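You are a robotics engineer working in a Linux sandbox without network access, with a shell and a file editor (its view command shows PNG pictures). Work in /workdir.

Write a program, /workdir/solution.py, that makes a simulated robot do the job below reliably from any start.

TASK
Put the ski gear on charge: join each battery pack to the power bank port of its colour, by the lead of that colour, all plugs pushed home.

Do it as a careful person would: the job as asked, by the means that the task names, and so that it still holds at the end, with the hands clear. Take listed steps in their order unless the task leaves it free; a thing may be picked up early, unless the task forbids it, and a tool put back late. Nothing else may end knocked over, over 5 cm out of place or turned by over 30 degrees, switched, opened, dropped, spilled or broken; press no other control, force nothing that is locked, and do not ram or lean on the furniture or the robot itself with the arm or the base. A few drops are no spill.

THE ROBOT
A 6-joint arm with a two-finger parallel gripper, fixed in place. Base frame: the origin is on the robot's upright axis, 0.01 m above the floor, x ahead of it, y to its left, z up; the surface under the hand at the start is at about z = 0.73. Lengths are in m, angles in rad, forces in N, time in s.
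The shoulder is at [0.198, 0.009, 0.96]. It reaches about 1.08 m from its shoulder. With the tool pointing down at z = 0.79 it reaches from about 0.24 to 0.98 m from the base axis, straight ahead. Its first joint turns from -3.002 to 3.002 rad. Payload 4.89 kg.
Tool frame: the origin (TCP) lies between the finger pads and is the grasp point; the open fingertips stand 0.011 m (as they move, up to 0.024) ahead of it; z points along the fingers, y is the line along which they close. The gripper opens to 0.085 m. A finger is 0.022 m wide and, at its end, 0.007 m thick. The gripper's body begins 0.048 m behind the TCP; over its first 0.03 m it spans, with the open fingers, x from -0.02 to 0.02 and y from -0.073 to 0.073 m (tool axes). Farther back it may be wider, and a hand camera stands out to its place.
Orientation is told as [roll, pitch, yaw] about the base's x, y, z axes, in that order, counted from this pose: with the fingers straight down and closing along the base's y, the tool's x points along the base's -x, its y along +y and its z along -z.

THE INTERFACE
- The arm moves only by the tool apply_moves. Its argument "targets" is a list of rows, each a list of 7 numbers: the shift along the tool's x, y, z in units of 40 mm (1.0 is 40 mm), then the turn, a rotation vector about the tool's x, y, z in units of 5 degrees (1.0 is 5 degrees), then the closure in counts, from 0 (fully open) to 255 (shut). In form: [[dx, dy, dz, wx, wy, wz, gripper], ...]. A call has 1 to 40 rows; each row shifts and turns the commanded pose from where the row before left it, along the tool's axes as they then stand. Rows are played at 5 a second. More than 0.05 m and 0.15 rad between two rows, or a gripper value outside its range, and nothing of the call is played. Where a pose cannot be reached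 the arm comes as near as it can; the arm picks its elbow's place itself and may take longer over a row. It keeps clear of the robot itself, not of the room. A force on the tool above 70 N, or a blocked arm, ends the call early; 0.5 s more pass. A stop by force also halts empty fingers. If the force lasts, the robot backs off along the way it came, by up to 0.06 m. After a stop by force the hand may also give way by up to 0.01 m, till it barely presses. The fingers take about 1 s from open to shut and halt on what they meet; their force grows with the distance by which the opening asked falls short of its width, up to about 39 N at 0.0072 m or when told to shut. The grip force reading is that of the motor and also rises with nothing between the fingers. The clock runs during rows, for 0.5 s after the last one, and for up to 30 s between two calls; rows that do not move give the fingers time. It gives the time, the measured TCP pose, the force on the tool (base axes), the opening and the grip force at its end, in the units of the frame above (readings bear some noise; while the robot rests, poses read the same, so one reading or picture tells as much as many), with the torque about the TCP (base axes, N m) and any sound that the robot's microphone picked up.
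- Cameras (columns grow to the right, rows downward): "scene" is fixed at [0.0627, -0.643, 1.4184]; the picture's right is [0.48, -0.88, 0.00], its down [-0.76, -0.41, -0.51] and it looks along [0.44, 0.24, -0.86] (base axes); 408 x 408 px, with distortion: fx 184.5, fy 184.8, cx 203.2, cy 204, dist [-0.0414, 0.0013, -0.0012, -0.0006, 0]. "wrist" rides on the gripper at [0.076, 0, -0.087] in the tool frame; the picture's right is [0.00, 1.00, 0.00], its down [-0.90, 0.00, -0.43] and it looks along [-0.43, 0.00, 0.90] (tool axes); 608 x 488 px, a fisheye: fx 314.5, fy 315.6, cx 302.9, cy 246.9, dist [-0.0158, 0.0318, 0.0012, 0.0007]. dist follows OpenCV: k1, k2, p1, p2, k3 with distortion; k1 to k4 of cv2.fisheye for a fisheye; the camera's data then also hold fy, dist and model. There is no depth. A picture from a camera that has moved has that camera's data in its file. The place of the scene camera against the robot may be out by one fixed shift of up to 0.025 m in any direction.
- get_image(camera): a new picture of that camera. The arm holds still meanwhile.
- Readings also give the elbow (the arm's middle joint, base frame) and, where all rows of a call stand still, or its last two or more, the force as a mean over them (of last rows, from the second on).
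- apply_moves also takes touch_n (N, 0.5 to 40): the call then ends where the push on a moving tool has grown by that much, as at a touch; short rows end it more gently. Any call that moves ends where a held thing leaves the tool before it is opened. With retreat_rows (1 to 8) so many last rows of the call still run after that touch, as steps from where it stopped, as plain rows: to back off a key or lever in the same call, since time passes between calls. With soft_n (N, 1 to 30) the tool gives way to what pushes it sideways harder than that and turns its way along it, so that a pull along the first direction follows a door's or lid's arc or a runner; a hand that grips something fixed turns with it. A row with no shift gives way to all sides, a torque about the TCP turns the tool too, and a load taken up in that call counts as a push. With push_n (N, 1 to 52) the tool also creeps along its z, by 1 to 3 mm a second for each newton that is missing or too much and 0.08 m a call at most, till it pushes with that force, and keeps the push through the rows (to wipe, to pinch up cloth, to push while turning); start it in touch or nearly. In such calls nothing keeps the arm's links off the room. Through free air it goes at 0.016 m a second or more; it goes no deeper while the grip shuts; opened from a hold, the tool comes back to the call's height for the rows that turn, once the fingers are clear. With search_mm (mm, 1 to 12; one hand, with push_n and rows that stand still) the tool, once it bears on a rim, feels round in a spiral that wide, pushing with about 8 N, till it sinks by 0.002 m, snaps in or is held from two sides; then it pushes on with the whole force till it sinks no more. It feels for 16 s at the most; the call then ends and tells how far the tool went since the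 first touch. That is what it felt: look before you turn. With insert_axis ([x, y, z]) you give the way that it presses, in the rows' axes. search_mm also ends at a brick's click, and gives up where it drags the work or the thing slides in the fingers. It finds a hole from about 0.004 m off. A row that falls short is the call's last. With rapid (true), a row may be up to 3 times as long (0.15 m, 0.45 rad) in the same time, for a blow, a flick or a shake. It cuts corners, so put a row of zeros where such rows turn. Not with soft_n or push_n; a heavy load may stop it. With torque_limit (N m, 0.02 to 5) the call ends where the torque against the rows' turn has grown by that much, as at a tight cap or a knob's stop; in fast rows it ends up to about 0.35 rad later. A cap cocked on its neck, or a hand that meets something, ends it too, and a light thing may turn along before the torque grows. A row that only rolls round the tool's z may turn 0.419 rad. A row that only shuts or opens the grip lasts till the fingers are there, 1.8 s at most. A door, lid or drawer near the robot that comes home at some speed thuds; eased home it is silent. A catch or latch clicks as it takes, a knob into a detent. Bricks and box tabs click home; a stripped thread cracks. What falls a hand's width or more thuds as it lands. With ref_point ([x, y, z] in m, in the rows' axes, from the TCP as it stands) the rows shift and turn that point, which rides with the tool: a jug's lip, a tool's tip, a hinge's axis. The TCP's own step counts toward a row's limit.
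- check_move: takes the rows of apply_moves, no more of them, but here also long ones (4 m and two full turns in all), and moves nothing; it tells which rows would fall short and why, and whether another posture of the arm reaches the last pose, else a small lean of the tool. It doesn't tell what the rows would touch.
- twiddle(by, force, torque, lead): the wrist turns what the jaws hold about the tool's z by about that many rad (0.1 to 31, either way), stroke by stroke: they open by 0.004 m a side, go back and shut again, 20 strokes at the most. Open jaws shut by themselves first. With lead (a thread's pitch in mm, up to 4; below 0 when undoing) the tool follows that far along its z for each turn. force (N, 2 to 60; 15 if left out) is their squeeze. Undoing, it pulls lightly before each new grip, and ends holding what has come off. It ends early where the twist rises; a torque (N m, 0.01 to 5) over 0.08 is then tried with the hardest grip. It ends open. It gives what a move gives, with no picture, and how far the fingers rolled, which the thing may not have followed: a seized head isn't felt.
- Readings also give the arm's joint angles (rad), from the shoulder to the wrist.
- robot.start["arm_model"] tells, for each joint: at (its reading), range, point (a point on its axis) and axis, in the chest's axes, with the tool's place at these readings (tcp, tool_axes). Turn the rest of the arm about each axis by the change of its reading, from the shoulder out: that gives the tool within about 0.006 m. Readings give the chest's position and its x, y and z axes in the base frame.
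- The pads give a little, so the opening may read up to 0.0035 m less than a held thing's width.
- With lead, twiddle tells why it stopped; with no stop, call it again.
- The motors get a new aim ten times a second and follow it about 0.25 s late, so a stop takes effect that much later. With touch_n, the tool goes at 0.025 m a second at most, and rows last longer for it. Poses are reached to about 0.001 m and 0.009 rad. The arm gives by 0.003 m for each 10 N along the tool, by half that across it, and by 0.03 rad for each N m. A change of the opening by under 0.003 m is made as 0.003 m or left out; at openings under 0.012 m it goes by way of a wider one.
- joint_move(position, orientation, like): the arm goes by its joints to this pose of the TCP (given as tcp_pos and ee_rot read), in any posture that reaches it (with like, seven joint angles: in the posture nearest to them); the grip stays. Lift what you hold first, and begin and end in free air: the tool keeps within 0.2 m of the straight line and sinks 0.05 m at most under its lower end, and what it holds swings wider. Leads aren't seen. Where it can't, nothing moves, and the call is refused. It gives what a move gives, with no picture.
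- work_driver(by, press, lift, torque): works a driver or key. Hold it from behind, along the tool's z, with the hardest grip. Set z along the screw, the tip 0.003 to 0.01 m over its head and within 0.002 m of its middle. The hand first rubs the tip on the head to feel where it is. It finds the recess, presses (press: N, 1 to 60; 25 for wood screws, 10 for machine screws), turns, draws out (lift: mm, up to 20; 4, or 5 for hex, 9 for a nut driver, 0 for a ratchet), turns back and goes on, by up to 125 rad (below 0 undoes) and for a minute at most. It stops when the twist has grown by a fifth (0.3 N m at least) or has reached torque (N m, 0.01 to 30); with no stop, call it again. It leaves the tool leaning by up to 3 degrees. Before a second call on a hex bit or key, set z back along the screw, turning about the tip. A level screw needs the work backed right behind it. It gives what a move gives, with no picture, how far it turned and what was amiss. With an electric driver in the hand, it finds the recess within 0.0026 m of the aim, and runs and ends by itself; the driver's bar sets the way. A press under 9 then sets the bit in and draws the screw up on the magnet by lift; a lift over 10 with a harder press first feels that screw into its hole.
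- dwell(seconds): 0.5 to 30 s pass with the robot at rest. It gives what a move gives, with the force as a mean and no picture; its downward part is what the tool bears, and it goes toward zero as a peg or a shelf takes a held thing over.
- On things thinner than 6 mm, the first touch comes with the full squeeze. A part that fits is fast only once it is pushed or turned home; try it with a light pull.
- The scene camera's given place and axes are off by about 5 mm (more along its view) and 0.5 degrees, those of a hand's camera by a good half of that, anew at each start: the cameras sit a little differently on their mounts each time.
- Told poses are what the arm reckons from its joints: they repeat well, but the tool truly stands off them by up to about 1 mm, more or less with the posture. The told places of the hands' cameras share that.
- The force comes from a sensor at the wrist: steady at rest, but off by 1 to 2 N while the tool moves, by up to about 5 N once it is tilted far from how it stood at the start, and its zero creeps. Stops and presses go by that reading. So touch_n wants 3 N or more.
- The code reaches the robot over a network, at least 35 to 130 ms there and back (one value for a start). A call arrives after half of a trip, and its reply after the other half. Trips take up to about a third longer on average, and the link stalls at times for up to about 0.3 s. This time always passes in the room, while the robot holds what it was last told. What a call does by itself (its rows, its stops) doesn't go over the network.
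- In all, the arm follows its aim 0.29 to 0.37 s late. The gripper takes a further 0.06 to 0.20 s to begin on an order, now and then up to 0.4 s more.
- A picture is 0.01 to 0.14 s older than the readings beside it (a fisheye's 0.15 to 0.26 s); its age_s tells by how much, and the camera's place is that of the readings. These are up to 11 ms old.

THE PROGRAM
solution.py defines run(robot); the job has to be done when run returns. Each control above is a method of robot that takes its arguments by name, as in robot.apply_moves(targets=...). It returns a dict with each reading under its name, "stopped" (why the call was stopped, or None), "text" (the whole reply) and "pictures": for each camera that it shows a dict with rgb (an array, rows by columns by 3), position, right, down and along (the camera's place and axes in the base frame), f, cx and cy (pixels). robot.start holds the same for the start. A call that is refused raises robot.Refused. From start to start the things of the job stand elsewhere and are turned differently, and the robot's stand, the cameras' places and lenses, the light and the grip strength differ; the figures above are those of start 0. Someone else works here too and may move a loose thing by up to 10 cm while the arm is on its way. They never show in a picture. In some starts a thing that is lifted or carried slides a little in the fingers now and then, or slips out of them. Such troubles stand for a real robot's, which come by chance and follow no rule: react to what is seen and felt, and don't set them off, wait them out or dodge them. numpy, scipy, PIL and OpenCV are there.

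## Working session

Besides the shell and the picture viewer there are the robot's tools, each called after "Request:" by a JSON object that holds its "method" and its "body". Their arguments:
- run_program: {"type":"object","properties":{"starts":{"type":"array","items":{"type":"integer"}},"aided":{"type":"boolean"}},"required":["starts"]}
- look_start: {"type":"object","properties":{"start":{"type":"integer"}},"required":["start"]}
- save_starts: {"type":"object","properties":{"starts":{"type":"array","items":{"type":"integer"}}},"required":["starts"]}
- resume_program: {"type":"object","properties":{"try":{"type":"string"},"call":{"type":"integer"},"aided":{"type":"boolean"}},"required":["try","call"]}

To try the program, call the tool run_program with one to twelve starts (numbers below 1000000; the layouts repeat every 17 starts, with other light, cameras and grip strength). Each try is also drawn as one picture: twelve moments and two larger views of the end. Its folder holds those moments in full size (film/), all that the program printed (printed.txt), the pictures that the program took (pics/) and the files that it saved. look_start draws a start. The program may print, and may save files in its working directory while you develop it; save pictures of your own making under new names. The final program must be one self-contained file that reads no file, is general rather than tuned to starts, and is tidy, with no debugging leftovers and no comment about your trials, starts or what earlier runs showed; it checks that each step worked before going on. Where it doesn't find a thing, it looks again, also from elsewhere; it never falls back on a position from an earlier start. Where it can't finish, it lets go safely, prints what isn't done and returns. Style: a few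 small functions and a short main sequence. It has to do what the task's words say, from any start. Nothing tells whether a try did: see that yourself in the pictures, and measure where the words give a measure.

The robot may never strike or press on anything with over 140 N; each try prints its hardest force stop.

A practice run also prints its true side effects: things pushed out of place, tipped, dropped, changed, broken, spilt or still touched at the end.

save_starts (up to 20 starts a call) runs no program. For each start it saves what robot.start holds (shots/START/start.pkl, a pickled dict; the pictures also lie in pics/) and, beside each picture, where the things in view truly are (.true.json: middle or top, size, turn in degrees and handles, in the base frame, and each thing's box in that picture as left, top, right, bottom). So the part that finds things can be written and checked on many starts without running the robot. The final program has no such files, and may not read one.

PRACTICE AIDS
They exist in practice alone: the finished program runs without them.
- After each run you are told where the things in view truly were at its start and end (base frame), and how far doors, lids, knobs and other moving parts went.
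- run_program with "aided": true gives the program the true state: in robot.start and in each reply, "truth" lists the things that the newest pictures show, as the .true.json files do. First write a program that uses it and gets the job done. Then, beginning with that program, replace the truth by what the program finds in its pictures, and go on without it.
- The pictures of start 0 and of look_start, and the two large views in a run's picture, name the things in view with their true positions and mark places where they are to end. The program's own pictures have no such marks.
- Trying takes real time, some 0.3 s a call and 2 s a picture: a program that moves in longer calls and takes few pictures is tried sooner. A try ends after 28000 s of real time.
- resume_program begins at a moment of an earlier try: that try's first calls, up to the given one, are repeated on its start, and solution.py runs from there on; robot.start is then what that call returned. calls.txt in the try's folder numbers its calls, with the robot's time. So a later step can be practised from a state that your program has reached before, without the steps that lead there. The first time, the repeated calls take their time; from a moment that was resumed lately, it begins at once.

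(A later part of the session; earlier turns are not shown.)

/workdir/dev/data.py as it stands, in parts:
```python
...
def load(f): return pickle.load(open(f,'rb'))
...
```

Request:
{"method": "run_program", "body": {"starts": [142,204,206,208,209,215,218,220,222,227]}}

```text
start 142: the program ran to its end; ended at 1495 s after 803 calls; force stops 0; side effects: none; picture: runs/036_start142/film.png
truly, at the start (base frame, m): red charging lead middle [0.43, -0.494, 0.751]; red flat plug middle [0.456, -0.592, 0.754], turned -179.0 degrees; red round plug middle [0.41, -0.594, 0.754], turned -179.0 degrees; orange charging lead middle [0.509, -0.563, 0.751]; orange flat plug middle [0.534, -0.662, 0.754], turned -179.0 degrees; orange round plug middle [0.488, -0.663, 0.754], turned -179.0 degrees; yellow charging lead middle [0.352, -0.51, 0.751]; yellow flat plug middle [0.356, -0.611, 0.754], turned 169.0 degrees; yellow round plug middle [0.311, -0.603, 0.754], turned 169.0 degrees; blue charging lead middle [0.177, -0.531, 0.752]; blue flat plug middle [0.237, -0.605, 0.754], turned -162.0 degrees; blue round plug middle [0.197, -0.637, 0.754], turned -155.0 degrees; green charging lead middle [0.146, -0.511, 0.751]; green flat plug middle [0.146, -0.613, 0.754], turned 170.0 degrees; green round plug middle [0.102, -0.602, 0.754], turned 168.0 degrees; carousel post middle [-0.127, -0.689, 0.828], turned 173.0 degrees
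truly, at the end (base frame, m): red charging lead middle [0.457, -0.642, 0.786]; red flat plug middle [0.323, -0.694, 0.793], turned -8.0 degrees; red round plug middle [0.567, -0.725, 0.793], turned -7.0 degrees; orange charging lead middle [0.442, -0.616, 0.782]; orange flat plug middle [0.356, -0.698, 0.793], turned -7.0 degrees; orange round plug middle [0.502, -0.717, 0.793], turned -7.0 degrees; yellow charging lead middle [0.375, -0.612, 0.775]; yellow flat plug middle [0.289, -0.689, 0.793], turned -7.0 degrees; yellow round plug middle [0.438, -0.709, 0.793], turned -7.0 degrees; blue charging lead middle [0.19, -0.581, 0.771]; blue flat plug middle [0.222, -0.681, 0.793], turned 173.0 degrees; blue round plug middle [0.14, -0.67, 0.792], turned 173.0 degrees; green charging lead middle [0.176, -0.589, 0.773]; green flat plug middle [0.255, -0.685, 0.793], turned 173.0 degrees; green round plug middle [0.076, -0.662, 0.793], turned 172.0 degrees; carousel post middle [-0.127, -0.689, 0.828], turned 173.0 degrees
All ten plugs are home.

start 204: the program ran to its end; ended at 1613 s after 839 calls; force stops 0; side effects: none; picture: runs/036_start204/film.png
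truly, at the start (base frame, m): red charging lead middle [0.652, -0.309, 0.751]; red flat plug middle [0.736, -0.363, 0.753], turned -141.0 degrees; red round plug middle [0.706, -0.399, 0.753], turned -137.0 degrees; orange charging lead middle [0.819, -0.198, 0.75]; orange flat plug middle [0.831, -0.299, 0.753], turned 174.0 degrees; orange round plug middle [0.786, -0.294, 0.753], turned 174.0 degrees; yellow charging lead middle [0.616, -0.268, 0.75]; yellow flat plug middle [0.646, -0.364, 0.753], turned -171.0 degrees; yellow round plug middle [0.601, -0.369, 0.753], turned -175.0 degrees; blue charging lead middle [0.515, -0.276, 0.75]; blue flat plug middle [0.562, -0.366, 0.753], turned -166.0 degrees; blue round plug middle [0.517, -0.378, 0.753], turned -166.0 degrees; green charging lead middle [0.47, -0.341, 0.75]; green flat plug middle [0.478, -0.445, 0.753], turned 158.0 degrees; green round plug middle [0.435, -0.428, 0.753], turned 158.0 degrees; forest scene leaflet middle [0.576, -0.667, 0.88], turned 13.0 degrees
truly, at the end (base frame, m): red charging lead middle [0.744, -0.349, 0.783]; red flat plug middle [0.642, -0.446, 0.792], turned 12.0 degrees; red round plug middle [0.881, -0.39, 0.792], turned 14.0 degrees; orange charging lead middle [0.726, -0.334, 0.776]; orange flat plug middle [0.675, -0.439, 0.792], turned 13.0 degrees; orange round plug middle [0.817, -0.405, 0.792], turned 13.0 degrees; yellow charging lead middle [0.661, -0.35, 0.772]; yellow flat plug middle [0.608, -0.454, 0.792], turned 13.0 degrees; yellow round plug middle [0.754, -0.42, 0.792], turned 13.0 degrees; blue charging lead middle [0.478, -0.387, 0.771]; blue flat plug middle [0.542, -0.47, 0.792], turned -167.0 degrees; blue round plug middle [0.462,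 -0.489, 0.792], turned -167.0 degrees; green charging lead middle [0.462, -0.402, 0.771]; green flat plug middle [0.575, -0.462, 0.792], turned -167.0 degrees; green round plug middle [0.399, -0.504, 0.792], turned -167.0 degrees; carousel post middle [0.218, -0.6, 0.827], turned -167.0 degrees
All ten plugs are home.

start 206: the program ran to its end; ended at 1377 s after 741 calls; force stops 0; side effects: none; picture: runs/036_start206/film.png
truly, at the start (base frame, m): red charging lead middle [0.462, -0.641, 0.749]; red flat plug middle [0.5, -0.736, 0.752], turned -171.0 degrees; red round plug middle [0.454, -0.743, 0.752], turned -171.0 degrees; orange charging lead middle [0.58, -0.635, 0.749]; orange flat plug middle [0.61, -0.732, 0.752], turned -175.0 degrees; orange round plug middle [0.565, -0.736, 0.752], turned -175.0 degrees; yellow charging lead middle [0.376, -0.626, 0.749]; yellow flat plug middle [0.396, -0.726, 0.752], turned 179.0 degrees; yellow round plug middle [0.35, -0.725, 0.752], turned 179.0 degrees; blue charging lead middle [0.282, -0.605, 0.749]; blue flat plug middle [0.307, -0.705, 0.752], turned -177.0 degrees; blue round plug middle [0.265, -0.703, 0.752], turned -177.0 degrees; green charging lead middle [0.218, -0.639, 0.75]; green flat plug middle [0.202, -0.738, 0.752], turned 161.0 degrees; green round plug middle [0.159, -0.724, 0.752], turned 159.0 degrees
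truly, at the end (base frame, m): red charging lead middle [0.504, -0.731, 0.783]; red flat plug middle [0.376, -0.788, 0.791], turned -7.0 degrees; red round plug middle [0.62, -0.813, 0.791], turned -6.0 degrees; orange charging lead middle [0.492, -0.708, 0.777]; orange flat plug middle [0.409, -0.791, 0.791], turned -6.0 degrees; orange round plug middle [0.555, -0.807, 0.791], turned -6.0 degrees; yellow charging lead middle [0.426, -0.703, 0.771]; yellow flat plug middle [0.342, -0.784, 0.79], turned -7.0 degrees; yellow round plug middle [0.491, -0.8, 0.791], turned -6.0 degrees; blue charging lead middle [0.242, -0.678, 0.77]; blue flat plug middle [0.274, -0.777, 0.791], turned 174.0 degrees; blue round plug middle [0.192, -0.769, 0.791], turned 174.0 degrees; green charging lead middle [0.227, -0.687, 0.771]; green flat plug middle [0.307, -0.781, 0.791], turned 175.0 degrees; carousel post middle [-0.075, -0.795, 0.826], turned 174.0 degrees; turntable spindle middle [-0.156, -0.786, 0.84], turned 174.0 degrees
All ten plugs are home.

start 208: the program ran to its end; ended at 1407 s after 783 calls; force stops 0; side effects: none; picture: runs/036_start208/film.png
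truly, at the start (base frame, m): red charging lead middle [0.433, -0.541, 0.75]; red flat plug middle [0.415, -0.641, 0.753], turned 157.0 degrees; red round plug middle [0.373, -0.623, 0.753], turned 157.0 degrees; orange charging lead middle [0.565, -0.609, 0.75]; orange flat plug middle [0.536, -0.707, 0.753], turned 151.0 degrees; orange round plug middle [0.496, -0.684, 0.753], turned 151.0 degrees; yellow charging lead middle [0.287, -0.527, 0.75]; yellow flat plug middle [0.322, -0.622, 0.753], turned -173.0 degrees; yellow round plug middle [0.277, -0.628, 0.753], turned -173.0 degrees; blue charging lead middle [0.173, -0.525, 0.75]; blue flat plug middle [0.199, -0.623, 0.753], turned -178.0 degrees; blue round plug middle [0.153, -0.625, 0.753], turned -178.0 degrees; green charging lead middle [0.1, -0.47, 0.75]; green flat plug middle [0.095, -0.571, 0.753], turned 164.0 degrees; green round plug middle [0.051, -0.558, 0.753], turned 164.0 degrees; carousel post middle [-0.181, -0.626, 0.827], turned 166.0 degrees
truly, at the end (base frame, m): red charging lead middle [0.401, -0.643, 0.785]; red flat plug middle [0.265, -0.682, 0.792], turned -14.0 degrees; red round plug middle [0.504, -0.742, 0.792], turned -13.0 degrees; orange charging lead middle [0.393, -0.618, 0.782]; orange flat plug middle [0.299, -0.69, 0.792], turned -16.0 degrees; orange round plug middle [0.441, -0.726, 0.792], turned -13.0 degrees; yellow charging lead middle [0.327, -0.605, 0.775]; yellow flat plug middle [0.232, -0.674, 0.792], turned -15.0 degrees; yellow round plug middle [0.378, -0.71, 0.793], turned -14.0 degrees; blue charging lead middle [0.148, -0.555, 0.773]; blue flat plug middle [0.166, -0.658, 0.793], turned 166.0 degrees; blue round plug middle [0.087, -0.638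, 0.792], turned 166.0 degrees; green charging lead middle [0.131, -0.561, 0.772]; green flat plug middle [0.199, -0.666, 0.792], turned 166.0 degrees; carousel post middle [-0.181, -0.626, 0.827], turned 166.0 degrees; turntable spindle middle [-0.261, -0.607, 0.841], turned 166.0 degrees
All ten plugs are home.

start 209: the program ran to its end; ended at 1621 s after 860 calls; force stops 0; side effects: none; picture: runs/036_start209/film.png
truly, at the start (base frame, m): red charging lead middle [0.422, -0.474, 0.752]; red flat plug middle [0.42, -0.575, 0.755], turned 166.0 degrees; red round plug middle [0.375, -0.564, 0.756], turned 166.0 degrees; orange charging lead middle [0.587, -0.544, 0.752]; orange flat plug middle [0.54, -0.634, 0.755], turned 140.0 degrees; orange round plug middle [0.505, -0.605, 0.756], turned 140.0 degrees; yellow charging lead middle [0.283, -0.511, 0.752]; yellow flat plug middle [0.296, -0.609, 0.755], turned -180.0 degrees; yellow round plug middle [0.25, -0.609, 0.756], turned -180.0 degrees; blue charging lead middle [0.22, -0.421, 0.753]; blue flat plug middle [0.247, -0.525, 0.755], turned -175.0 degrees; blue round plug middle [0.202, -0.516, 0.756], turned -175.0 degrees; green charging lead middle [0.162, -0.423, 0.753]; green flat plug middle [0.156, -0.522, 0.755], turned 163.0 degrees; green round plug middle [0.112, -0.514, 0.756], turned 162.0 degrees; forest scene leaflet middle [0.123, -0.813, 0.883], turned -12.0 degrees
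truly, at the end (base frame, m): red charging lead middle [0.413, -0.601, 0.788]; red flat plug middle [0.278, -0.643, 0.795], turned -13.0 degrees; red round plug middle [0.518, -0.697, 0.795], turned -12.0 degrees; orange charging lead middle [0.403, -0.576, 0.787]; orange flat plug middle [0.311, -0.651, 0.795], turned -12.0 degrees; orange round plug middle [0.455, -0.683, 0.795], turned -13.0 degrees; yellow charging lead middle [0.344, -0.568, 0.779]; yellow flat plug middle [0.245, -0.636, 0.795], turned -13.0 degrees; yellow round plug middle [0.391, -0.669, 0.795], turned -12.0 degrees; blue charging lead middle [0.158, -0.519, 0.774]; blue flat plug middle [0.178, -0.621, 0.795], turned 168.0 degrees; blue round plug middle [0.098, -0.604, 0.795], turned 168.0 degrees; green charging lead middle [0.142, -0.528, 0.772]; green flat plug middle [0.212, -0.629, 0.795], turned 168.0 degrees; green round plug middle [0.035, -0.59, 0.794], turned 167.0 degrees; carousel post middle [-0.17, -0.599, 0.829], turned 168.0 degrees
All ten plugs are home.

start 215: the program ran to its end; ended at 1421 s after 780 calls; force stops 0; side effects: none; picture: runs/036_start215/film.png
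truly, at the start (base frame, m): red charging lead middle [0.364, -0.634, 0.735]; red flat plug middle [0.373, -0.735, 0.738], turned 172.0 degrees; red round plug middle [0.327, -0.729, 0.739], turned 172.0 degrees; orange charging lead middle [0.498, -0.725, 0.735]; orange flat plug middle [0.514, -0.825, 0.738], turned 176.0 degrees; orange round plug middle [0.468, -0.823, 0.739], turned 176.0 degrees; yellow charging lead middle [0.283, -0.658, 0.735]; yellow flat plug middle [0.282, -0.76, 0.738], turned 167.0 degrees; yellow round plug middle [0.237, -0.75, 0.739], turned 167.0 degrees; blue charging lead middle [0.176, -0.657, 0.735]; blue flat plug middle [0.172, -0.749, 0.738], turned 175.0 degrees; blue round plug middle [0.126, -0.746, 0.739], turned 175.0 degrees; green charging lead middle [0.253, -0.568, 0.733]; green flat plug middle [0.231, -0.666, 0.738], turned 154.0 degrees; green round plug middle [0.189, -0.647, 0.739], turned 154.0 degrees
truly, at the end (base frame, m): red charging lead middle [0.385, -0.777, 0.767]; red flat plug middle [0.25, -0.821, 0.778], turned -12.0 degrees; red round plug middle [0.491, -0.871, 0.778], turned -11.0 degrees; orange charging lead middle [0.373, -0.754, 0.76]; orange flat plug middle [0.284, -0.827, 0.777], turned -13.0 degrees; orange round plug middle [0.427, -0.857, 0.777], turned -12.0 degrees; yellow charging lead middle [0.309, -0.742, 0.759]; yellow flat plug middle [0.217, -0.813, 0.777], turned -13.0 degrees; yellow round plug middle [0.363, -0.844, 0.778], turned -11.0 degrees; blue charging lead middle [0.144, -0.706, 0.758]; blue flat plug middle [0.15, -0.8, 0.777], turned 168.0 degrees; blue round plug middle [0.07, -0.784, 0.777], turned 168.0 degrees; green charging lead middle [0.112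, -0.705, 0.757]; green flat plug middle [0.183, -0.807, 0.778], turned 169.0 degrees; green round plug middle [0.006, -0.77, 0.777], turned 168.0 degrees; carousel post middle [-0.199, -0.782, 0.812], turned 168.0 degrees
All ten plugs are home.

start 218: the program ran to its end; ended at 1337 s after 748 calls; force stops 0; side effects: none; picture: runs/036_start218/film.png
truly, at the start (base frame, m): red charging lead middle [0.313, -0.586, 0.738]; red flat plug middle [0.372, -0.669, 0.741], turned -158.0 degrees; red round plug middle [0.329, -0.686, 0.742], turned -157.0 degrees; orange charging lead middle [0.522, -0.611, 0.737]; orange flat plug middle [0.48, -0.704, 0.741], turned 143.0 degrees; orange round plug middle [0.443, -0.676, 0.741], turned 143.0 degrees; yellow charging lead middle [0.292, -0.643, 0.739]; yellow flat plug middle [0.295, -0.745, 0.741], turned 169.0 degrees; yellow round plug middle [0.25, -0.736, 0.741], turned 169.0 degrees; blue charging lead middle [0.193, -0.629, 0.738]; blue flat plug middle [0.203, -0.73, 0.741], turned 173.0 degrees; blue round plug middle [0.158, -0.725, 0.741], turned 173.0 degrees; green charging lead middle [0.118, -0.557, 0.738]; green flat plug middle [0.116, -0.658, 0.741], turned 166.0 degrees; green round plug middle [0.071, -0.647, 0.741], turned 166.0 degrees
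truly, at the end (base frame, m): red charging lead middle [0.389, -0.745, 0.772]; red flat plug middle [0.255, -0.79, 0.78], turned -12.0 degrees; red round plug middle [0.496, -0.838, 0.78], turned -10.0 degrees; orange charging lead middle [0.378, -0.721, 0.765]; orange flat plug middle [0.288, -0.797, 0.78], turned -12.0 degrees; orange round plug middle [0.432, -0.825, 0.779], turned -11.0 degrees; yellow charging lead middle [0.313, -0.71, 0.762]; yellow flat plug middle [0.221, -0.784, 0.78], turned -11.0 degrees; yellow round plug middle [0.368, -0.813, 0.78], turned -11.0 degrees; blue charging lead middle [0.132, -0.669, 0.758]; blue flat plug middle [0.154, -0.771, 0.78], turned 169.0 degrees; blue round plug middle [0.074, -0.755, 0.78], turned 169.0 degrees; green charging lead middle [0.116, -0.678, 0.758]; green flat plug middle [0.187, -0.777, 0.781], turned 169.0 degrees; green round plug middle [0.01, -0.743, 0.78], turned 169.0 degrees; carousel post middle [-0.195, -0.757, 0.815], turned 169.0 degrees
All ten plugs are home.

start 220: the program ran to its end; ended at 1505 s after 778 calls; force stops 0; side effects: none; picture: runs/036_start220/film.png
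truly, at the start (base frame, m): red charging lead middle [0.539, -0.37, 0.737]; red flat plug middle [0.555, -0.47, 0.74], turned 178.0 degrees; red round plug middle [0.509, -0.468, 0.74], turned 177.0 degrees; orange charging lead middle [0.572, -0.403, 0.737]; orange flat plug middle [0.648, -0.47, 0.739], turned -144.0 degrees; orange round plug middle [0.611, -0.498, 0.74], turned -144.0 degrees; yellow charging lead middle [0.474, -0.457, 0.736]; yellow flat plug middle [0.504, -0.554, 0.739], turned -176.0 degrees; yellow round plug middle [0.458, -0.558, 0.74], turned -176.0 degrees; blue charging lead middle [0.333, -0.471, 0.736]; blue flat plug middle [0.383, -0.56, 0.739], turned -164.0 degrees; blue round plug middle [0.338, -0.573, 0.74], turned -164.0 degrees; green charging lead middle [0.297, -0.412, 0.738]; green flat plug middle [0.29, -0.512, 0.74], turned 164.0 degrees; green round plug middle [0.246, -0.501, 0.74], turned 162.0 degrees
truly, at the end (base frame, m): red charging lead middle [0.571, -0.518, 0.772]; red flat plug middle [0.45, -0.595, 0.779], turned 3.0 degrees; red round plug middle [0.695, -0.579, 0.779], turned 4.0 degrees; orange charging lead middle [0.552, -0.496, 0.768]; orange flat plug middle [0.484, -0.593, 0.779], turned 3.0 degrees; orange round plug middle [0.631, -0.583, 0.78], turned 4.0 degrees; yellow charging lead middle [0.485, -0.505, 0.76]; yellow flat plug middle [0.416, -0.597, 0.779], turned 4.0 degrees; yellow round plug middle [0.566, -0.588, 0.779], turned 4.0 degrees; blue charging lead middle [0.3, -0.509, 0.758]; blue flat plug middle [0.348, -0.601, 0.779], turned -176.0 degrees; blue round plug middle [0.266, -0.607, 0.778], turned -176.0 degrees; green charging lead middle [0.288, -0.52, 0.758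]; green flat plug middle [0.382, -0.599, 0.779], turned -176.0 degrees; green round plug middle [0.202, -0.611, 0.778], turned -177.0 degrees; carousel post middle [0.007, -0.677, 0.813], turned -176.0 degrees
All ten plugs are home.

start 222: the program ran to its end; ended at 1325 s after 746 calls; force stops 0; side effects: none; picture: runs/036_start222/film.png
truly, at the start (base frame, m): red charging lead middle [0.553, -0.497, 0.752]; red flat plug middle [0.583, -0.594, 0.755], turned -176.0 degrees; red round plug middle [0.537, -0.597, 0.755], turned -176.0 degrees; orange charging lead middle [0.737, -0.543, 0.752]; orange flat plug middle [0.725, -0.644, 0.755], turned 160.0 degrees; orange round plug middle [0.681, -0.629, 0.755], turned 160.0 degrees; yellow charging lead middle [0.462, -0.506, 0.752]; yellow flat plug middle [0.496, -0.601, 0.755], turned -173.0 degrees; yellow round plug middle [0.451, -0.607, 0.755], turned -173.0 degrees; blue charging lead middle [0.364, -0.52, 0.752]; blue flat plug middle [0.375, -0.621, 0.755], turned 174.0 degrees; blue round plug middle [0.329, -0.616, 0.755], turned 174.0 degrees; green charging lead middle [0.355, -0.458, 0.752]; green flat plug middle [0.302, -0.545, 0.755], turned 134.0 degrees; green round plug middle [0.268, -0.512, 0.755], turned 135.0 degrees; carousel post middle [0.018, -0.677, 0.829], turned 175.0 degrees
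truly, at the end (base frame, m): red charging lead middle [0.597, -0.604, 0.787]; red flat plug middle [0.469, -0.664, 0.794], turned -6.0 degrees; red round plug middle [0.713, -0.686, 0.794], turned -5.0 degrees; orange charging lead middle [0.584, -0.582, 0.781]; orange flat plug middle [0.502, -0.667, 0.794], turned -6.0 degrees; orange round plug middle [0.649, -0.68, 0.794], turned -5.0 degrees; yellow charging lead middle [0.517, -0.577, 0.777]; yellow flat plug middle [0.435, -0.661, 0.794], turned -5.0 degrees; yellow round plug middle [0.584, -0.674, 0.793], turned -5.0 degrees; blue charging lead middle [0.33, -0.557, 0.773]; blue flat plug middle [0.367, -0.655, 0.794], turned 175.0 degrees; blue round plug middle [0.285, -0.648, 0.794], turned 175.0 degrees; green charging lead middle [0.318, -0.565, 0.773]; green flat plug middle [0.401, -0.658, 0.794], turned 175.0 degrees; green round plug middle [0.22, -0.642, 0.793], turned 175.0 degrees; carousel post middle [0.018, -0.677, 0.829], turned 175.0 degrees
All ten plugs are home.

start 227: the program ran to its end; ended at 1398 s after 746 calls; force stops 0; side effects: none; picture: runs/036_start227/film.png
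truly, at the start (base frame, m): red charging lead middle [0.43, -0.494, 0.737]; red flat plug middle [0.456, -0.592, 0.74], turned -179.0 degrees; red round plug middle [0.41, -0.594, 0.741], turned -179.0 degrees; orange charging lead middle [0.509, -0.563, 0.737]; orange flat plug middle [0.534, -0.662, 0.74], turned -179.0 degrees; orange round plug middle [0.488, -0.663, 0.741], turned -179.0 degrees; yellow charging lead middle [0.352, -0.51, 0.737]; yellow flat plug middle [0.356, -0.611, 0.74], turned 169.0 degrees; yellow round plug middle [0.311, -0.603, 0.741], turned 169.0 degrees; blue charging lead middle [0.177, -0.531, 0.738]; blue flat plug middle [0.237, -0.605, 0.74], turned -162.0 degrees; blue round plug middle [0.197, -0.637, 0.741], turned -155.0 degrees; green charging lead middle [0.146, -0.511, 0.738]; green flat plug middle [0.146, -0.613, 0.741], turned 170.0 degrees; green round plug middle [0.102, -0.602, 0.741], turned 168.0 degrees
truly, at the end (base frame, m): red charging lead middle [0.454, -0.639, 0.771]; red flat plug middle [0.323, -0.694, 0.78], turned -8.0 degrees; red round plug middle [0.567, -0.725, 0.779], turned -7.0 degrees; orange charging lead middle [0.442, -0.616, 0.767]; orange flat plug middle [0.357, -0.698, 0.78], turned -7.0 degrees; orange round plug middle [0.502, -0.717, 0.78], turned -7.0 degrees; yellow charging lead middle [0.375, -0.611, 0.761]; yellow flat plug middle [0.289, -0.689, 0.78], turned -7.0 degrees; yellow round plug middle [0.438, -0.709, 0.78], turned -7.0 degrees; blue charging lead middle [0.193, -0.581, 0.759]; blue flat plug middle [0.222, -0.681, 0.78], turned 173.0 degrees; blue round plug middle [0.14, -0.67, 0.78], turned 173.0 degrees; green charging lead middle [0.176, -0.588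, 0.76]; green flat plug middle [0.255, -0.685, 0.78], turned 173.0 degrees; green round plug middle [0.076, -0.662, 0.78], turned 172.0 degrees; carousel post middle [-0.127, -0.689, 0.814], turned 173.0 degrees
All ten plugs are home.
```

Request:
{"method": "run_program", "body": {"starts": [309,313,314,315,316,318,319,321,5003,777777]}}

```text
start 309: the program ran to its end; ended at 1438 s after 787 calls; force stops 0; side effects: none; picture: runs/037_start309/film.png
truly, at the start (base frame, m): red charging lead middle [0.569, -0.524, 0.739]; red flat plug middle [0.625, -0.609, 0.742], turned -160.0 degrees; red round plug middle [0.581, -0.625, 0.742], turned -160.0 degrees; orange charging lead middle [0.665, -0.451, 0.739]; orange flat plug middle [0.7, -0.547, 0.742], turned -173.0 degrees; orange round plug middle [0.654, -0.553, 0.742], turned -173.0 degrees; yellow charging lead middle [0.438, -0.511, 0.741]; yellow flat plug middle [0.509, -0.571, 0.742], turned -149.0 degrees; yellow round plug middle [0.479, -0.612, 0.742], turned -153.0 degrees; blue charging lead middle [0.409, -0.524, 0.739]; blue flat plug middle [0.425, -0.624, 0.742], turned 180.0 degrees; blue round plug middle [0.379, -0.621, 0.742], turned 176.0 degrees; green charging lead middle [0.303, -0.508, 0.739]; green flat plug middle [0.3, -0.61, 0.742], turned 165.0 degrees; green round plug middle [0.255, -0.598, 0.742], turned 165.0 degrees
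truly, at the end (base frame, m): red charging lead middle [0.599, -0.58, 0.773]; red flat plug middle [0.49, -0.671, 0.781], turned 9.0 degrees; red round plug middle [0.732, -0.631, 0.781], turned 10.0 degrees; orange charging lead middle [0.581, -0.562, 0.769]; orange flat plug middle [0.523, -0.665, 0.781], turned 9.0 degrees; orange round plug middle [0.668, -0.641, 0.781], turned 10.0 degrees; yellow charging lead middle [0.516, -0.577, 0.763]; yellow flat plug middle [0.456, -0.676, 0.781], turned 9.0 degrees; yellow round plug middle [0.604, -0.652, 0.781], turned 10.0 degrees; blue charging lead middle [0.327, -0.602, 0.761]; blue flat plug middle [0.389, -0.687, 0.782], turned -170.0 degrees; blue round plug middle [0.308, -0.701, 0.781], turned -171.0 degrees; green charging lead middle [0.319, -0.612, 0.761]; green flat plug middle [0.422, -0.682, 0.781], turned -170.0 degrees; green round plug middle [0.244, -0.712, 0.781], turned -171.0 degrees; carousel post middle [0.057, -0.796, 0.816], turned -171.0 degrees
All ten plugs are home.

start 313: the program ran to its end; ended at 1730 s after 885 calls; force stops 0; side effects: none; picture: runs/037_start313/film.png
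truly, at the start (base frame, m): red charging lead middle [0.627, -0.427, 0.733]; red flat plug middle [0.602, -0.526, 0.736], turned 152.0 degrees; red round plug middle [0.562, -0.504, 0.737], turned 151.0 degrees; orange charging lead middle [0.694, -0.46, 0.733]; orange flat plug middle [0.715, -0.559, 0.736], turned -180.0 degrees; orange round plug middle [0.669, -0.559, 0.737], turned -180.0 degrees; yellow charging lead middle [0.507, -0.429, 0.733]; yellow flat plug middle [0.513, -0.53, 0.736], turned 170.0 degrees; yellow round plug middle [0.467, -0.522, 0.737], turned 170.0 degrees; blue charging lead middle [0.347, -0.424, 0.733]; blue flat plug middle [0.381, -0.52, 0.736], turned -173.0 degrees; blue round plug middle [0.336, -0.525, 0.737], turned -173.0 degrees; green charging lead middle [0.221, -0.447, 0.733]; green flat plug middle [0.257, -0.542, 0.736], turned -172.0 degrees; green round plug middle [0.212, -0.548, 0.737], turned -172.0 degrees
truly, at the end (base frame, m): red charging lead middle [0.595, -0.523, 0.768]; red flat plug middle [0.476, -0.6, 0.775], turned 2.0 degrees; red round plug middle [0.721, -0.587, 0.776], turned 4.0 degrees; orange charging lead middle [0.578, -0.502, 0.765]; orange flat plug middle [0.509, -0.598, 0.775], turned 3.0 degrees; orange round plug middle [0.656, -0.59, 0.776], turned 3.0 degrees; yellow charging lead middle [0.512, -0.509, 0.757]; yellow flat plug middle [0.442, -0.602, 0.775], turned 3.0 degrees; yellow round plug middle [0.591, -0.594, 0.776], turned 3.0 degrees; blue charging lead middle [0.327, -0.513, 0.753]; blue flat plug middle [0.374, -0.605, 0.775], turned -177.0 degrees; blue round plug middle [0.292, -0.61, 0.775], turned -177.0 degrees; green charging lead middle [0.314, -0.525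, 0.754]; green flat plug middle [0.408, -0.604, 0.775], turned -177.0 degrees; carousel post middle [0.032, -0.677, 0.81], turned -177.0 degrees; turntable spindle middle [-0.05, -0.682, 0.825], turned -177.0 degrees
All ten plugs are home.

start 314: the program ran to its end; ended at 1487 s after 829 calls; force stops 0; side effects: none; picture: runs/037_start314/film.png
truly, at the start (base frame, m): red charging lead middle [0.482, -0.588, 0.746]; red flat plug middle [0.501, -0.687, 0.747], turned 180.0 degrees; red round plug middle [0.456, -0.686, 0.747], turned 180.0 degrees; orange charging lead middle [0.544, -0.63, 0.745]; orange flat plug middle [0.6, -0.716, 0.747], turned -162.0 degrees; orange round plug middle [0.556, -0.73, 0.747], turned -163.0 degrees; yellow charging lead middle [0.413, -0.606, 0.744]; yellow flat plug middle [0.408, -0.707, 0.747], turned 164.0 degrees; yellow round plug middle [0.364, -0.695, 0.747], turned 164.0 degrees; blue charging lead middle [0.32, -0.555, 0.744]; blue flat plug middle [0.319, -0.657, 0.747], turned 166.0 degrees; blue round plug middle [0.274, -0.646, 0.747], turned 166.0 degrees; green charging lead middle [0.226, -0.518, 0.744]; green flat plug middle [0.223, -0.62, 0.747], turned 166.0 degrees; green round plug middle [0.179, -0.609, 0.747], turned 166.0 degrees
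truly, at the end (base frame, m): red charging lead middle [0.501, -0.68, 0.778]; red flat plug middle [0.37, -0.733, 0.786], turned -8.0 degrees; red round plug middle [0.614, -0.768, 0.787], turned -7.0 degrees; orange charging lead middle [0.491, -0.657, 0.776]; orange flat plug middle [0.404, -0.738, 0.786], turned -8.0 degrees; orange round plug middle [0.549, -0.758, 0.787], turned -7.0 degrees; yellow charging lead middle [0.424, -0.651, 0.767]; yellow flat plug middle [0.337, -0.728, 0.786], turned -9.0 degrees; yellow round plug middle [0.485, -0.75, 0.786], turned -8.0 degrees; blue charging lead middle [0.24, -0.619, 0.764]; blue flat plug middle [0.269, -0.719, 0.785], turned 172.0 degrees; blue round plug middle [0.188, -0.708, 0.786], turned 172.0 degrees; green charging lead middle [0.225, -0.627, 0.764]; green flat plug middle [0.303, -0.724, 0.786], turned 172.0 degrees; green round plug middle [0.124, -0.699, 0.786], turned 172.0 degrees; carousel post middle [-0.08, -0.724, 0.821], turned 172.0 degrees
All ten plugs are home.

start 315: the program ran to its end; ended at 1517 s after 828 calls; force stops 0; side effects: none; picture: runs/037_start315/film.png
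truly, at the start (base frame, m): red charging lead middle [0.427, -0.692, 0.736]; red flat plug middle [0.443, -0.793, 0.739], turned 176.0 degrees; red round plug middle [0.397, -0.79, 0.739], turned 176.0 degrees; orange charging lead middle [0.511, -0.705, 0.736]; orange flat plug middle [0.544, -0.801, 0.739], turned -174.0 degrees; orange round plug middle [0.498, -0.806, 0.739], turned -174.0 degrees; yellow charging lead middle [0.313, -0.657, 0.736]; yellow flat plug middle [0.336, -0.756, 0.739], turned -179.0 degrees; yellow round plug middle [0.29, -0.757, 0.739], turned -179.0 degrees; blue charging lead middle [0.213, -0.598, 0.736]; blue flat plug middle [0.216, -0.7, 0.739], turned 169.0 degrees; blue round plug middle [0.171, -0.691, 0.739], turned 169.0 degrees; green charging lead middle [0.091, -0.59, 0.736]; green flat plug middle [0.094, -0.692, 0.739], turned 169.0 degrees; green round plug middle [0.049, -0.683, 0.739], turned 169.0 degrees; carousel post middle [-0.312, -0.705, 0.813], turned 167.0 degrees
truly, at the end (base frame, m): red charging lead middle [0.431, -0.752, 0.77]; red flat plug middle [0.295, -0.793, 0.778], turned -14.0 degrees; red round plug middle [0.534, -0.85, 0.778], turned -13.0 degrees; orange charging lead middle [0.421, -0.73, 0.764]; orange flat plug middle [0.328, -0.801, 0.778], turned -15.0 degrees; orange round plug middle [0.471, -0.835, 0.778], turned -13.0 degrees; yellow charging lead middle [0.355, -0.717, 0.761]; yellow flat plug middle [0.262, -0.786, 0.778], turned -13.0 degrees; yellow round plug middle [0.407, -0.82, 0.778], turned -13.0 degrees; blue charging lead middle [0.177, -0.669, 0.757]; blue flat plug middle [0.195, -0.77, 0.779], turned 167.0 degrees; blue round plug middle [0.116, -0.752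, 0.778], turned 167.0 degrees; green charging lead middle [0.159, -0.674, 0.756]; green flat plug middle [0.229, -0.778, 0.778], turned 167.0 degrees; green round plug middle [0.052, -0.737, 0.778], turned 166.0 degrees; carousel post middle [-0.153, -0.743, 0.813], turned 167.0 degrees
All ten plugs are home.

start 316: the program ran to its end; ended at 1310 s after 737 calls; force stops 0; side effects: none; picture: runs/037_start316/film.png
truly, at the start (base frame, m): red charging lead middle [0.674, -0.37, 0.75]; red flat plug middle [0.674, -0.473, 0.752], turned 165.0 degrees; red round plug middle [0.63, -0.46, 0.753], turned 171.0 degrees; orange charging lead middle [0.696, -0.364, 0.75]; orange flat plug middle [0.78, -0.413, 0.752], turned -139.0 degrees; orange round plug middle [0.753, -0.453, 0.753], turned -135.0 degrees; yellow charging lead middle [0.545, -0.395, 0.749]; yellow flat plug middle [0.576, -0.492, 0.752], turned -175.0 degrees; yellow round plug middle [0.53, -0.496, 0.753], turned -175.0 degrees; blue charging lead middle [0.436, -0.393, 0.749]; blue flat plug middle [0.472, -0.489, 0.752], turned -172.0 degrees; blue round plug middle [0.426, -0.495, 0.753], turned -172.0 degrees; green charging lead middle [0.321, -0.46, 0.749]; green flat plug middle [0.345, -0.559, 0.752], turned -179.0 degrees; green round plug middle [0.299, -0.56, 0.753], turned -179.0 degrees
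truly, at the end (base frame, m): red charging lead middle [0.672, -0.448, 0.784]; red flat plug middle [0.566, -0.542, 0.792], turned 11.0 degrees; red round plug middle [0.806, -0.492, 0.792], turned 12.0 degrees; orange charging lead middle [0.653, -0.429, 0.78]; orange flat plug middle [0.599, -0.535, 0.791], turned 11.0 degrees; orange round plug middle [0.743, -0.505, 0.792], turned 12.0 degrees; yellow charging lead middle [0.587, -0.446, 0.773]; yellow flat plug middle [0.532, -0.548, 0.791], turned 11.0 degrees; yellow round plug middle [0.679, -0.518, 0.792], turned 12.0 degrees; blue charging lead middle [0.406, -0.478, 0.769]; blue flat plug middle [0.465, -0.562, 0.791], turned -168.0 degrees; blue round plug middle [0.385, -0.579, 0.791], turned -168.0 degrees; green charging lead middle [0.393, -0.492, 0.769]; green flat plug middle [0.499, -0.555, 0.792], turned -168.0 degrees; green round plug middle [0.322, -0.592, 0.791], turned -168.0 degrees; carousel post middle [0.138, -0.684, 0.826], turned -168.0 degrees
All ten plugs are home.

start 318: the program ran to its end; ended at 1363 s after 769 calls; force stops 0; side effects: none; picture: runs/037_start318/film.png
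truly, at the start (base frame, m): red charging lead middle [0.512, -0.571, 0.744]; red flat plug middle [0.552, -0.664, 0.747], turned -170.0 degrees; red round plug middle [0.507, -0.673, 0.748], turned -170.0 degrees; orange charging lead middle [0.607, -0.542, 0.744]; orange flat plug middle [0.669, -0.623, 0.747], turned -155.0 degrees; orange round plug middle [0.627, -0.642, 0.748], turned -155.0 degrees; yellow charging lead middle [0.438, -0.643, 0.744]; yellow flat plug middle [0.466, -0.741, 0.747], turned -177.0 degrees; blue charging lead middle [0.344, -0.64, 0.744]; blue round plug middle [0.331, -0.742, 0.748], turned -174.0 degrees; green charging lead middle [0.276, -0.628, 0.744]; green flat plug middle [0.282, -0.729, 0.747], turned 170.0 degrees; green round plug middle [0.237, -0.722, 0.748], turned 170.0 degrees; carousel post middle [0.007, -0.809, 0.821], turned 178.0 degrees; finial nut middle [-0.09, -0.661, 0.754], turned -2.0 degrees; turntable spindle middle [-0.075, -0.806, 0.836], turned 178.0 degrees
truly, at the end (base frame, m): red charging lead middle [0.581, -0.706, 0.78]; red flat plug middle [0.456, -0.772, 0.787], turned -2.0 degrees; red round plug middle [0.701, -0.782, 0.787], turned -2.0 degrees; orange charging lead middle [0.569, -0.684, 0.775]; orange flat plug middle [0.49, -0.773, 0.787], turned -3.0 degrees; orange round plug middle [0.636, -0.779, 0.787], turned -2.0 degrees; yellow charging lead middle [0.5, -0.685, 0.768]; yellow flat plug middle [0.422, -0.771, 0.787], turned -2.0 degrees; yellow round plug middle [0.571, -0.777, 0.787], turned -2.0 degrees; blue charging lead middle [0.316, -0.673, 0.766]; blue flat plug middle [0.353, -0.769, 0.788], turned 178.0 degrees; blue round plug middle [0.271, -0.766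, 0.787], turned 178.0 degrees; green charging lead middle [0.299, -0.682, 0.766]; green flat plug middle [0.387, -0.77, 0.787], turned 178.0 degrees; carousel post middle [0.007, -0.809, 0.821], turned 178.0 degrees; turntable spindle middle [-0.075, -0.806, 0.836], turned 178.0 degrees
All ten plugs are home.

start 319: the program ran to its end; ended at 1342 s after 723 calls; force stops 0; side effects: none; picture: runs/037_start319/film.png
truly, at the start (base frame, m): red charging lead middle [0.503, -0.468, 0.742]; red flat plug middle [0.522, -0.568, 0.745], turned 178.0 degrees; red round plug middle [0.476, -0.567, 0.746], turned 178.0 degrees; orange charging lead middle [0.682, -0.544, 0.742]; orange flat plug middle [0.723, -0.637, 0.745], turned -170.0 degrees; orange round plug middle [0.678, -0.646, 0.746], turned -170.0 degrees; yellow charging lead middle [0.482, -0.544, 0.743]; yellow flat plug middle [0.522, -0.64, 0.745], turned -178.0 degrees; yellow round plug middle [0.476, -0.642, 0.746], turned -178.0 degrees; blue charging lead middle [0.414, -0.503, 0.742]; blue flat plug middle [0.391, -0.602, 0.745], turned 154.0 degrees; blue round plug middle [0.349, -0.582, 0.746], turned 154.0 degrees; green charging lead middle [0.239, -0.5, 0.742]; green flat plug middle [0.267, -0.598, 0.745], turned -177.0 degrees; green round plug middle [0.221, -0.6, 0.746], turned -177.0 degrees
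truly, at the end (base frame, m): red charging lead middle [0.599, -0.613, 0.776]; red flat plug middle [0.473, -0.679, 0.785], turned -3.0 degrees; red round plug middle [0.719, -0.69, 0.784], turned -2.0 degrees; orange charging lead middle [0.585, -0.592, 0.772]; orange flat plug middle [0.507, -0.68, 0.785], turned -3.0 degrees; orange round plug middle [0.654, -0.687, 0.785], turned -2.0 degrees; yellow charging lead middle [0.526, -0.592, 0.767]; yellow flat plug middle [0.439, -0.677, 0.785], turned -3.0 degrees; yellow round plug middle [0.589, -0.684, 0.785], turned -2.0 degrees; blue charging lead middle [0.334, -0.577, 0.764]; blue flat plug middle [0.371, -0.674, 0.785], turned 178.0 degrees; blue round plug middle [0.289, -0.671, 0.785], turned 177.0 degrees; green charging lead middle [0.319, -0.589, 0.762]; green flat plug middle [0.405, -0.676, 0.785], turned 177.0 degrees; green round plug middle [0.224, -0.668, 0.785], turned 177.0 degrees; carousel post middle [0.024, -0.712, 0.819], turned 177.0 degrees
All ten plugs are home.

start 321: the program ran to its end; ended at 1399 s after 730 calls; force stops 0; side effects: none; picture: runs/037_start321/film.png
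truly, at the start (base frame, m): red charging lead middle [0.576, -0.367, 0.75]; red flat plug middle [0.623, -0.458, 0.753], turned -166.0 degrees; red round plug middle [0.578, -0.469, 0.754], turned -166.0 degrees; orange charging lead middle [0.682, -0.388, 0.75]; orange flat plug middle [0.73, -0.478, 0.753], turned -165.0 degrees; orange round plug middle [0.686, -0.49, 0.754], turned -165.0 degrees; yellow charging lead middle [0.491, -0.382, 0.75]; yellow flat plug middle [0.501, -0.483, 0.753], turned 173.0 degrees; yellow round plug middle [0.455, -0.478, 0.754], turned 173.0 degrees; blue charging lead middle [0.364, -0.386, 0.75]; blue flat plug middle [0.414, -0.475, 0.753], turned -164.0 degrees; blue round plug middle [0.37, -0.488, 0.754], turned -164.0 degrees; green charging lead middle [0.283, -0.382, 0.75]; green flat plug middle [0.327, -0.473, 0.753], turned -167.0 degrees; green round plug middle [0.283, -0.483, 0.754], turned -167.0 degrees
truly, at the end (base frame, m): red charging lead middle [0.615, -0.465, 0.785]; red flat plug middle [0.496, -0.543, 0.793], turned 3.0 degrees; red round plug middle [0.741, -0.529, 0.793], turned 4.0 degrees; orange charging lead middle [0.598, -0.446, 0.779]; orange flat plug middle [0.53, -0.541, 0.793], turned 3.0 degrees; orange round plug middle [0.677, -0.533, 0.793], turned 3.0 degrees; yellow charging lead middle [0.532, -0.451, 0.776]; yellow flat plug middle [0.462, -0.545, 0.793], turned 3.0 degrees; yellow round plug middle [0.612, -0.537, 0.793], turned 4.0 degrees; blue charging lead middle [0.347, -0.457, 0.772]; blue flat plug middle [0.394, -0.549, 0.793], turned -177.0 degrees; blue round plug middle [0.312, -0.554, 0.793], turned -177.0 degrees; green charging lead middle [0.332, -0.468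, 0.773]; green flat plug middle [0.428, -0.547, 0.793], turned -176.0 degrees; green round plug middle [0.248, -0.558, 0.793], turned -177.0 degrees; carousel post middle [0.053, -0.623, 0.827], turned -177.0 degrees
All ten plugs are home.

start 5003: the program ran to its end; ended at 1551 s after 830 calls; force stops 0; side effects: none; picture: runs/037_start5003/film.png
truly, at the start (base frame, m): red charging lead middle [0.422, -0.474, 0.744]; red flat plug middle [0.42, -0.575, 0.747], turned 166.0 degrees; red round plug middle [0.375, -0.564, 0.747], turned 166.0 degrees; orange charging lead middle [0.586, -0.544, 0.744]; orange flat plug middle [0.54, -0.635, 0.747], turned 140.0 degrees; orange round plug middle [0.505, -0.605, 0.747], turned 140.0 degrees; yellow charging lead middle [0.283, -0.511, 0.744]; yellow flat plug middle [0.295, -0.609, 0.747], turned -180.0 degrees; yellow round plug middle [0.249, -0.61, 0.747], turned -180.0 degrees; blue charging lead middle [0.219, -0.422, 0.745]; blue flat plug middle [0.247, -0.525, 0.747], turned -175.0 degrees; blue round plug middle [0.202, -0.516, 0.747], turned -175.0 degrees; green charging lead middle [0.162, -0.423, 0.744]; green flat plug middle [0.156, -0.522, 0.747], turned 163.0 degrees; green round plug middle [0.111, -0.514, 0.747], turned 162.0 degrees; forest scene leaflet middle [0.123, -0.813, 0.874], turned -13.0 degrees
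truly, at the end (base frame, m): red charging lead middle [0.413, -0.601, 0.777]; red flat plug middle [0.278, -0.644, 0.786], turned -13.0 degrees; red round plug middle [0.517, -0.697, 0.786], turned -12.0 degrees; orange charging lead middle [0.402, -0.578, 0.77]; orange flat plug middle [0.311, -0.651, 0.786], turned -13.0 degrees; orange round plug middle [0.454, -0.683, 0.786], turned -13.0 degrees; yellow charging lead middle [0.332, -0.565, 0.768]; yellow flat plug middle [0.244, -0.636, 0.786], turned -13.0 degrees; yellow round plug middle [0.391, -0.669, 0.786], turned -13.0 degrees; blue charging lead middle [0.157, -0.518, 0.767]; blue flat plug middle [0.178, -0.621, 0.786], turned 168.0 degrees; blue round plug middle [0.098, -0.604, 0.786], turned 168.0 degrees; green charging lead middle [0.142, -0.526, 0.768]; green flat plug middle [0.211, -0.629, 0.786], turned 167.0 degrees; green round plug middle [0.034, -0.59, 0.786], turned 167.0 degrees; carousel post middle [-0.17, -0.598, 0.821], turned 167.0 degrees
All ten plugs are home.

start 777777: the program ran to its end; ended at 1306 s after 721 calls; force stops 0; side effects: none; picture: runs/037_start777777/film.png
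truly, at the start (base frame, m): red charging lead middle [0.674, -0.37, 0.74]; red flat plug middle [0.674, -0.473, 0.741], turned 165.0 degrees; red round plug middle [0.63, -0.46, 0.742], turned 171.0 degrees; orange charging lead middle [0.696, -0.364, 0.74]; orange flat plug middle [0.78, -0.413, 0.741], turned -139.0 degrees; orange round plug middle [0.753, -0.453, 0.742], turned -135.0 degrees; yellow charging lead middle [0.545, -0.395, 0.738]; yellow flat plug middle [0.576, -0.492, 0.741], turned -175.0 degrees; yellow round plug middle [0.53, -0.496, 0.742], turned -175.0 degrees; blue charging lead middle [0.436, -0.393, 0.738]; blue flat plug middle [0.472, -0.489, 0.741], turned -172.0 degrees; blue round plug middle [0.426, -0.495, 0.742], turned -172.0 degrees; green charging lead middle [0.321, -0.46, 0.738]; green flat plug middle [0.345, -0.559, 0.741], turned -179.0 degrees; green round plug middle [0.299, -0.56, 0.742], turned -179.0 degrees; carousel post middle [0.138, -0.684, 0.815], turned -168.0 degrees
truly, at the end (base frame, m): red charging lead middle [0.671, -0.447, 0.775]; red flat plug middle [0.566, -0.542, 0.781], turned 11.0 degrees; red round plug middle [0.806, -0.492, 0.781], turned 12.0 degrees; orange charging lead middle [0.653, -0.429, 0.772]; orange flat plug middle [0.599, -0.534, 0.781], turned 11.0 degrees; orange round plug middle [0.742, -0.505, 0.782], turned 12.0 degrees; yellow charging lead middle [0.587, -0.446, 0.764]; yellow flat plug middle [0.532, -0.548, 0.781], turned 12.0 degrees; yellow round plug middle [0.679, -0.518, 0.782], turned 12.0 degrees; blue charging lead middle [0.407, -0.478, 0.759]; blue flat plug middle [0.466, -0.562, 0.782], turned -168.0 degrees; blue round plug middle [0.385, -0.579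, 0.781], turned -168.0 degrees; green charging lead middle [0.393, -0.492, 0.758]; green flat plug middle [0.499, -0.555, 0.781], turned -168.0 degrees; green round plug middle [0.322, -0.592, 0.781], turned -169.0 degrees; carousel post middle [0.138, -0.684, 0.815], turned -168.0 degrees
All ten plugs are home.
```

```bash
cd /workdir; md5sum solution.py runs/036_start142/solution.py runs/037_start309/solution.py; grep -cE 'debug|CFG|truth|pickle|open\(' solution.py; cat runs/03[67]_*/printed.txt | sort | uniq -c; python3 - <<'E'
import cv2,glob,json,numpy as np
ims=[]
for r in ('036_start206','036_start208','037_start313','037_start318'):
    fs=sorted(glob.glob(f'runs/{r}/pics/*_wrist.png'),key=lambda f:int(f.split('/')[-1].split('_')[0]))[-7:]
    J=[json.load(open(f[:-3]+'json')) for f in fs]
    f=sorted(zip([j['position'][0] for j in J],fs))[2][1]
    im=cv2.resize(cv2.imread(f)[170:370,100:608],None,fx=1.5,fy=1.5,interpolation=cv2.INTER_CUBIC)
    cv2.putText(im,r,(5,18),0,.6,(255,255,255),2); ims.append(im)
cv2.imwrite('dev/a.png',np.vstack([np.hstack(ims[:2]),np.hstack(ims[2:])]))
E
```

```text
6f4fc71b4dd09f4bcb963eaf731a79d7  solution.py
6f4fc71b4dd09f4bcb963eaf731a79d7  runs/036_start142/solution.py
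6f4fc71b4dd09f4bcb963eaf731a79d7  runs/037_start309/solution.py
0
     20 All ten plugs are home.
```

View /workdir/dev/a.png

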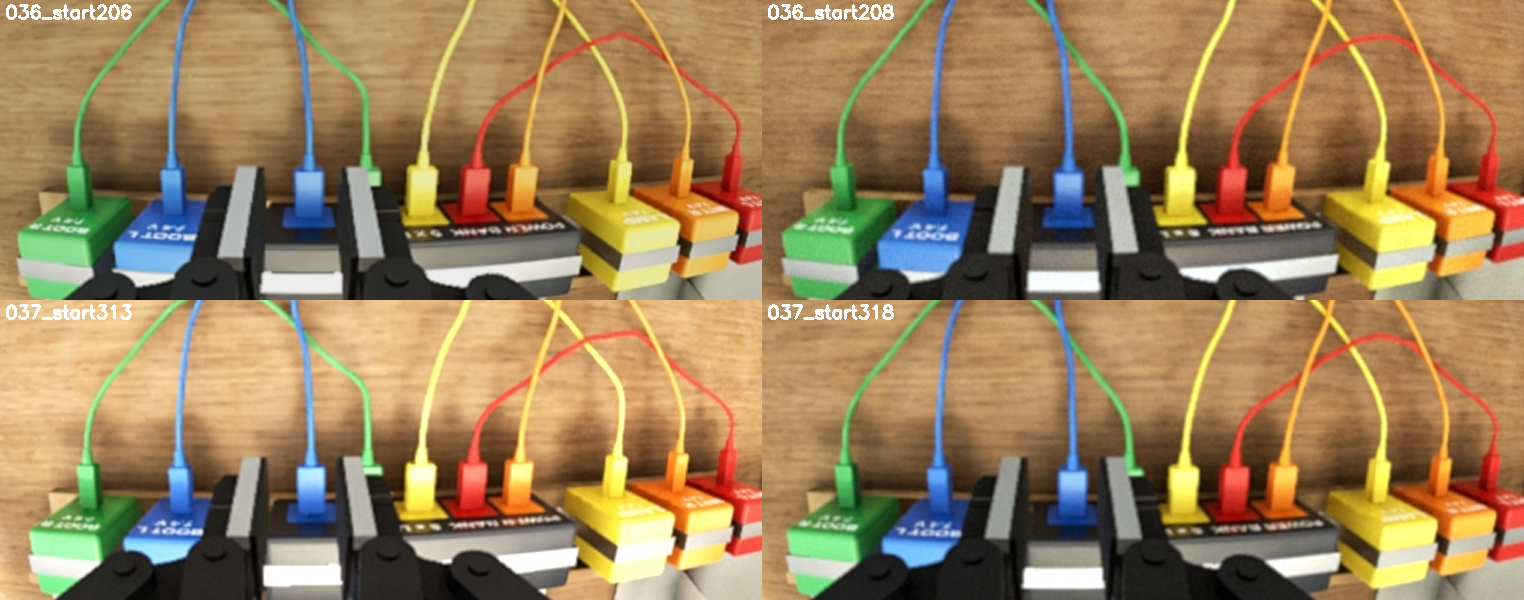

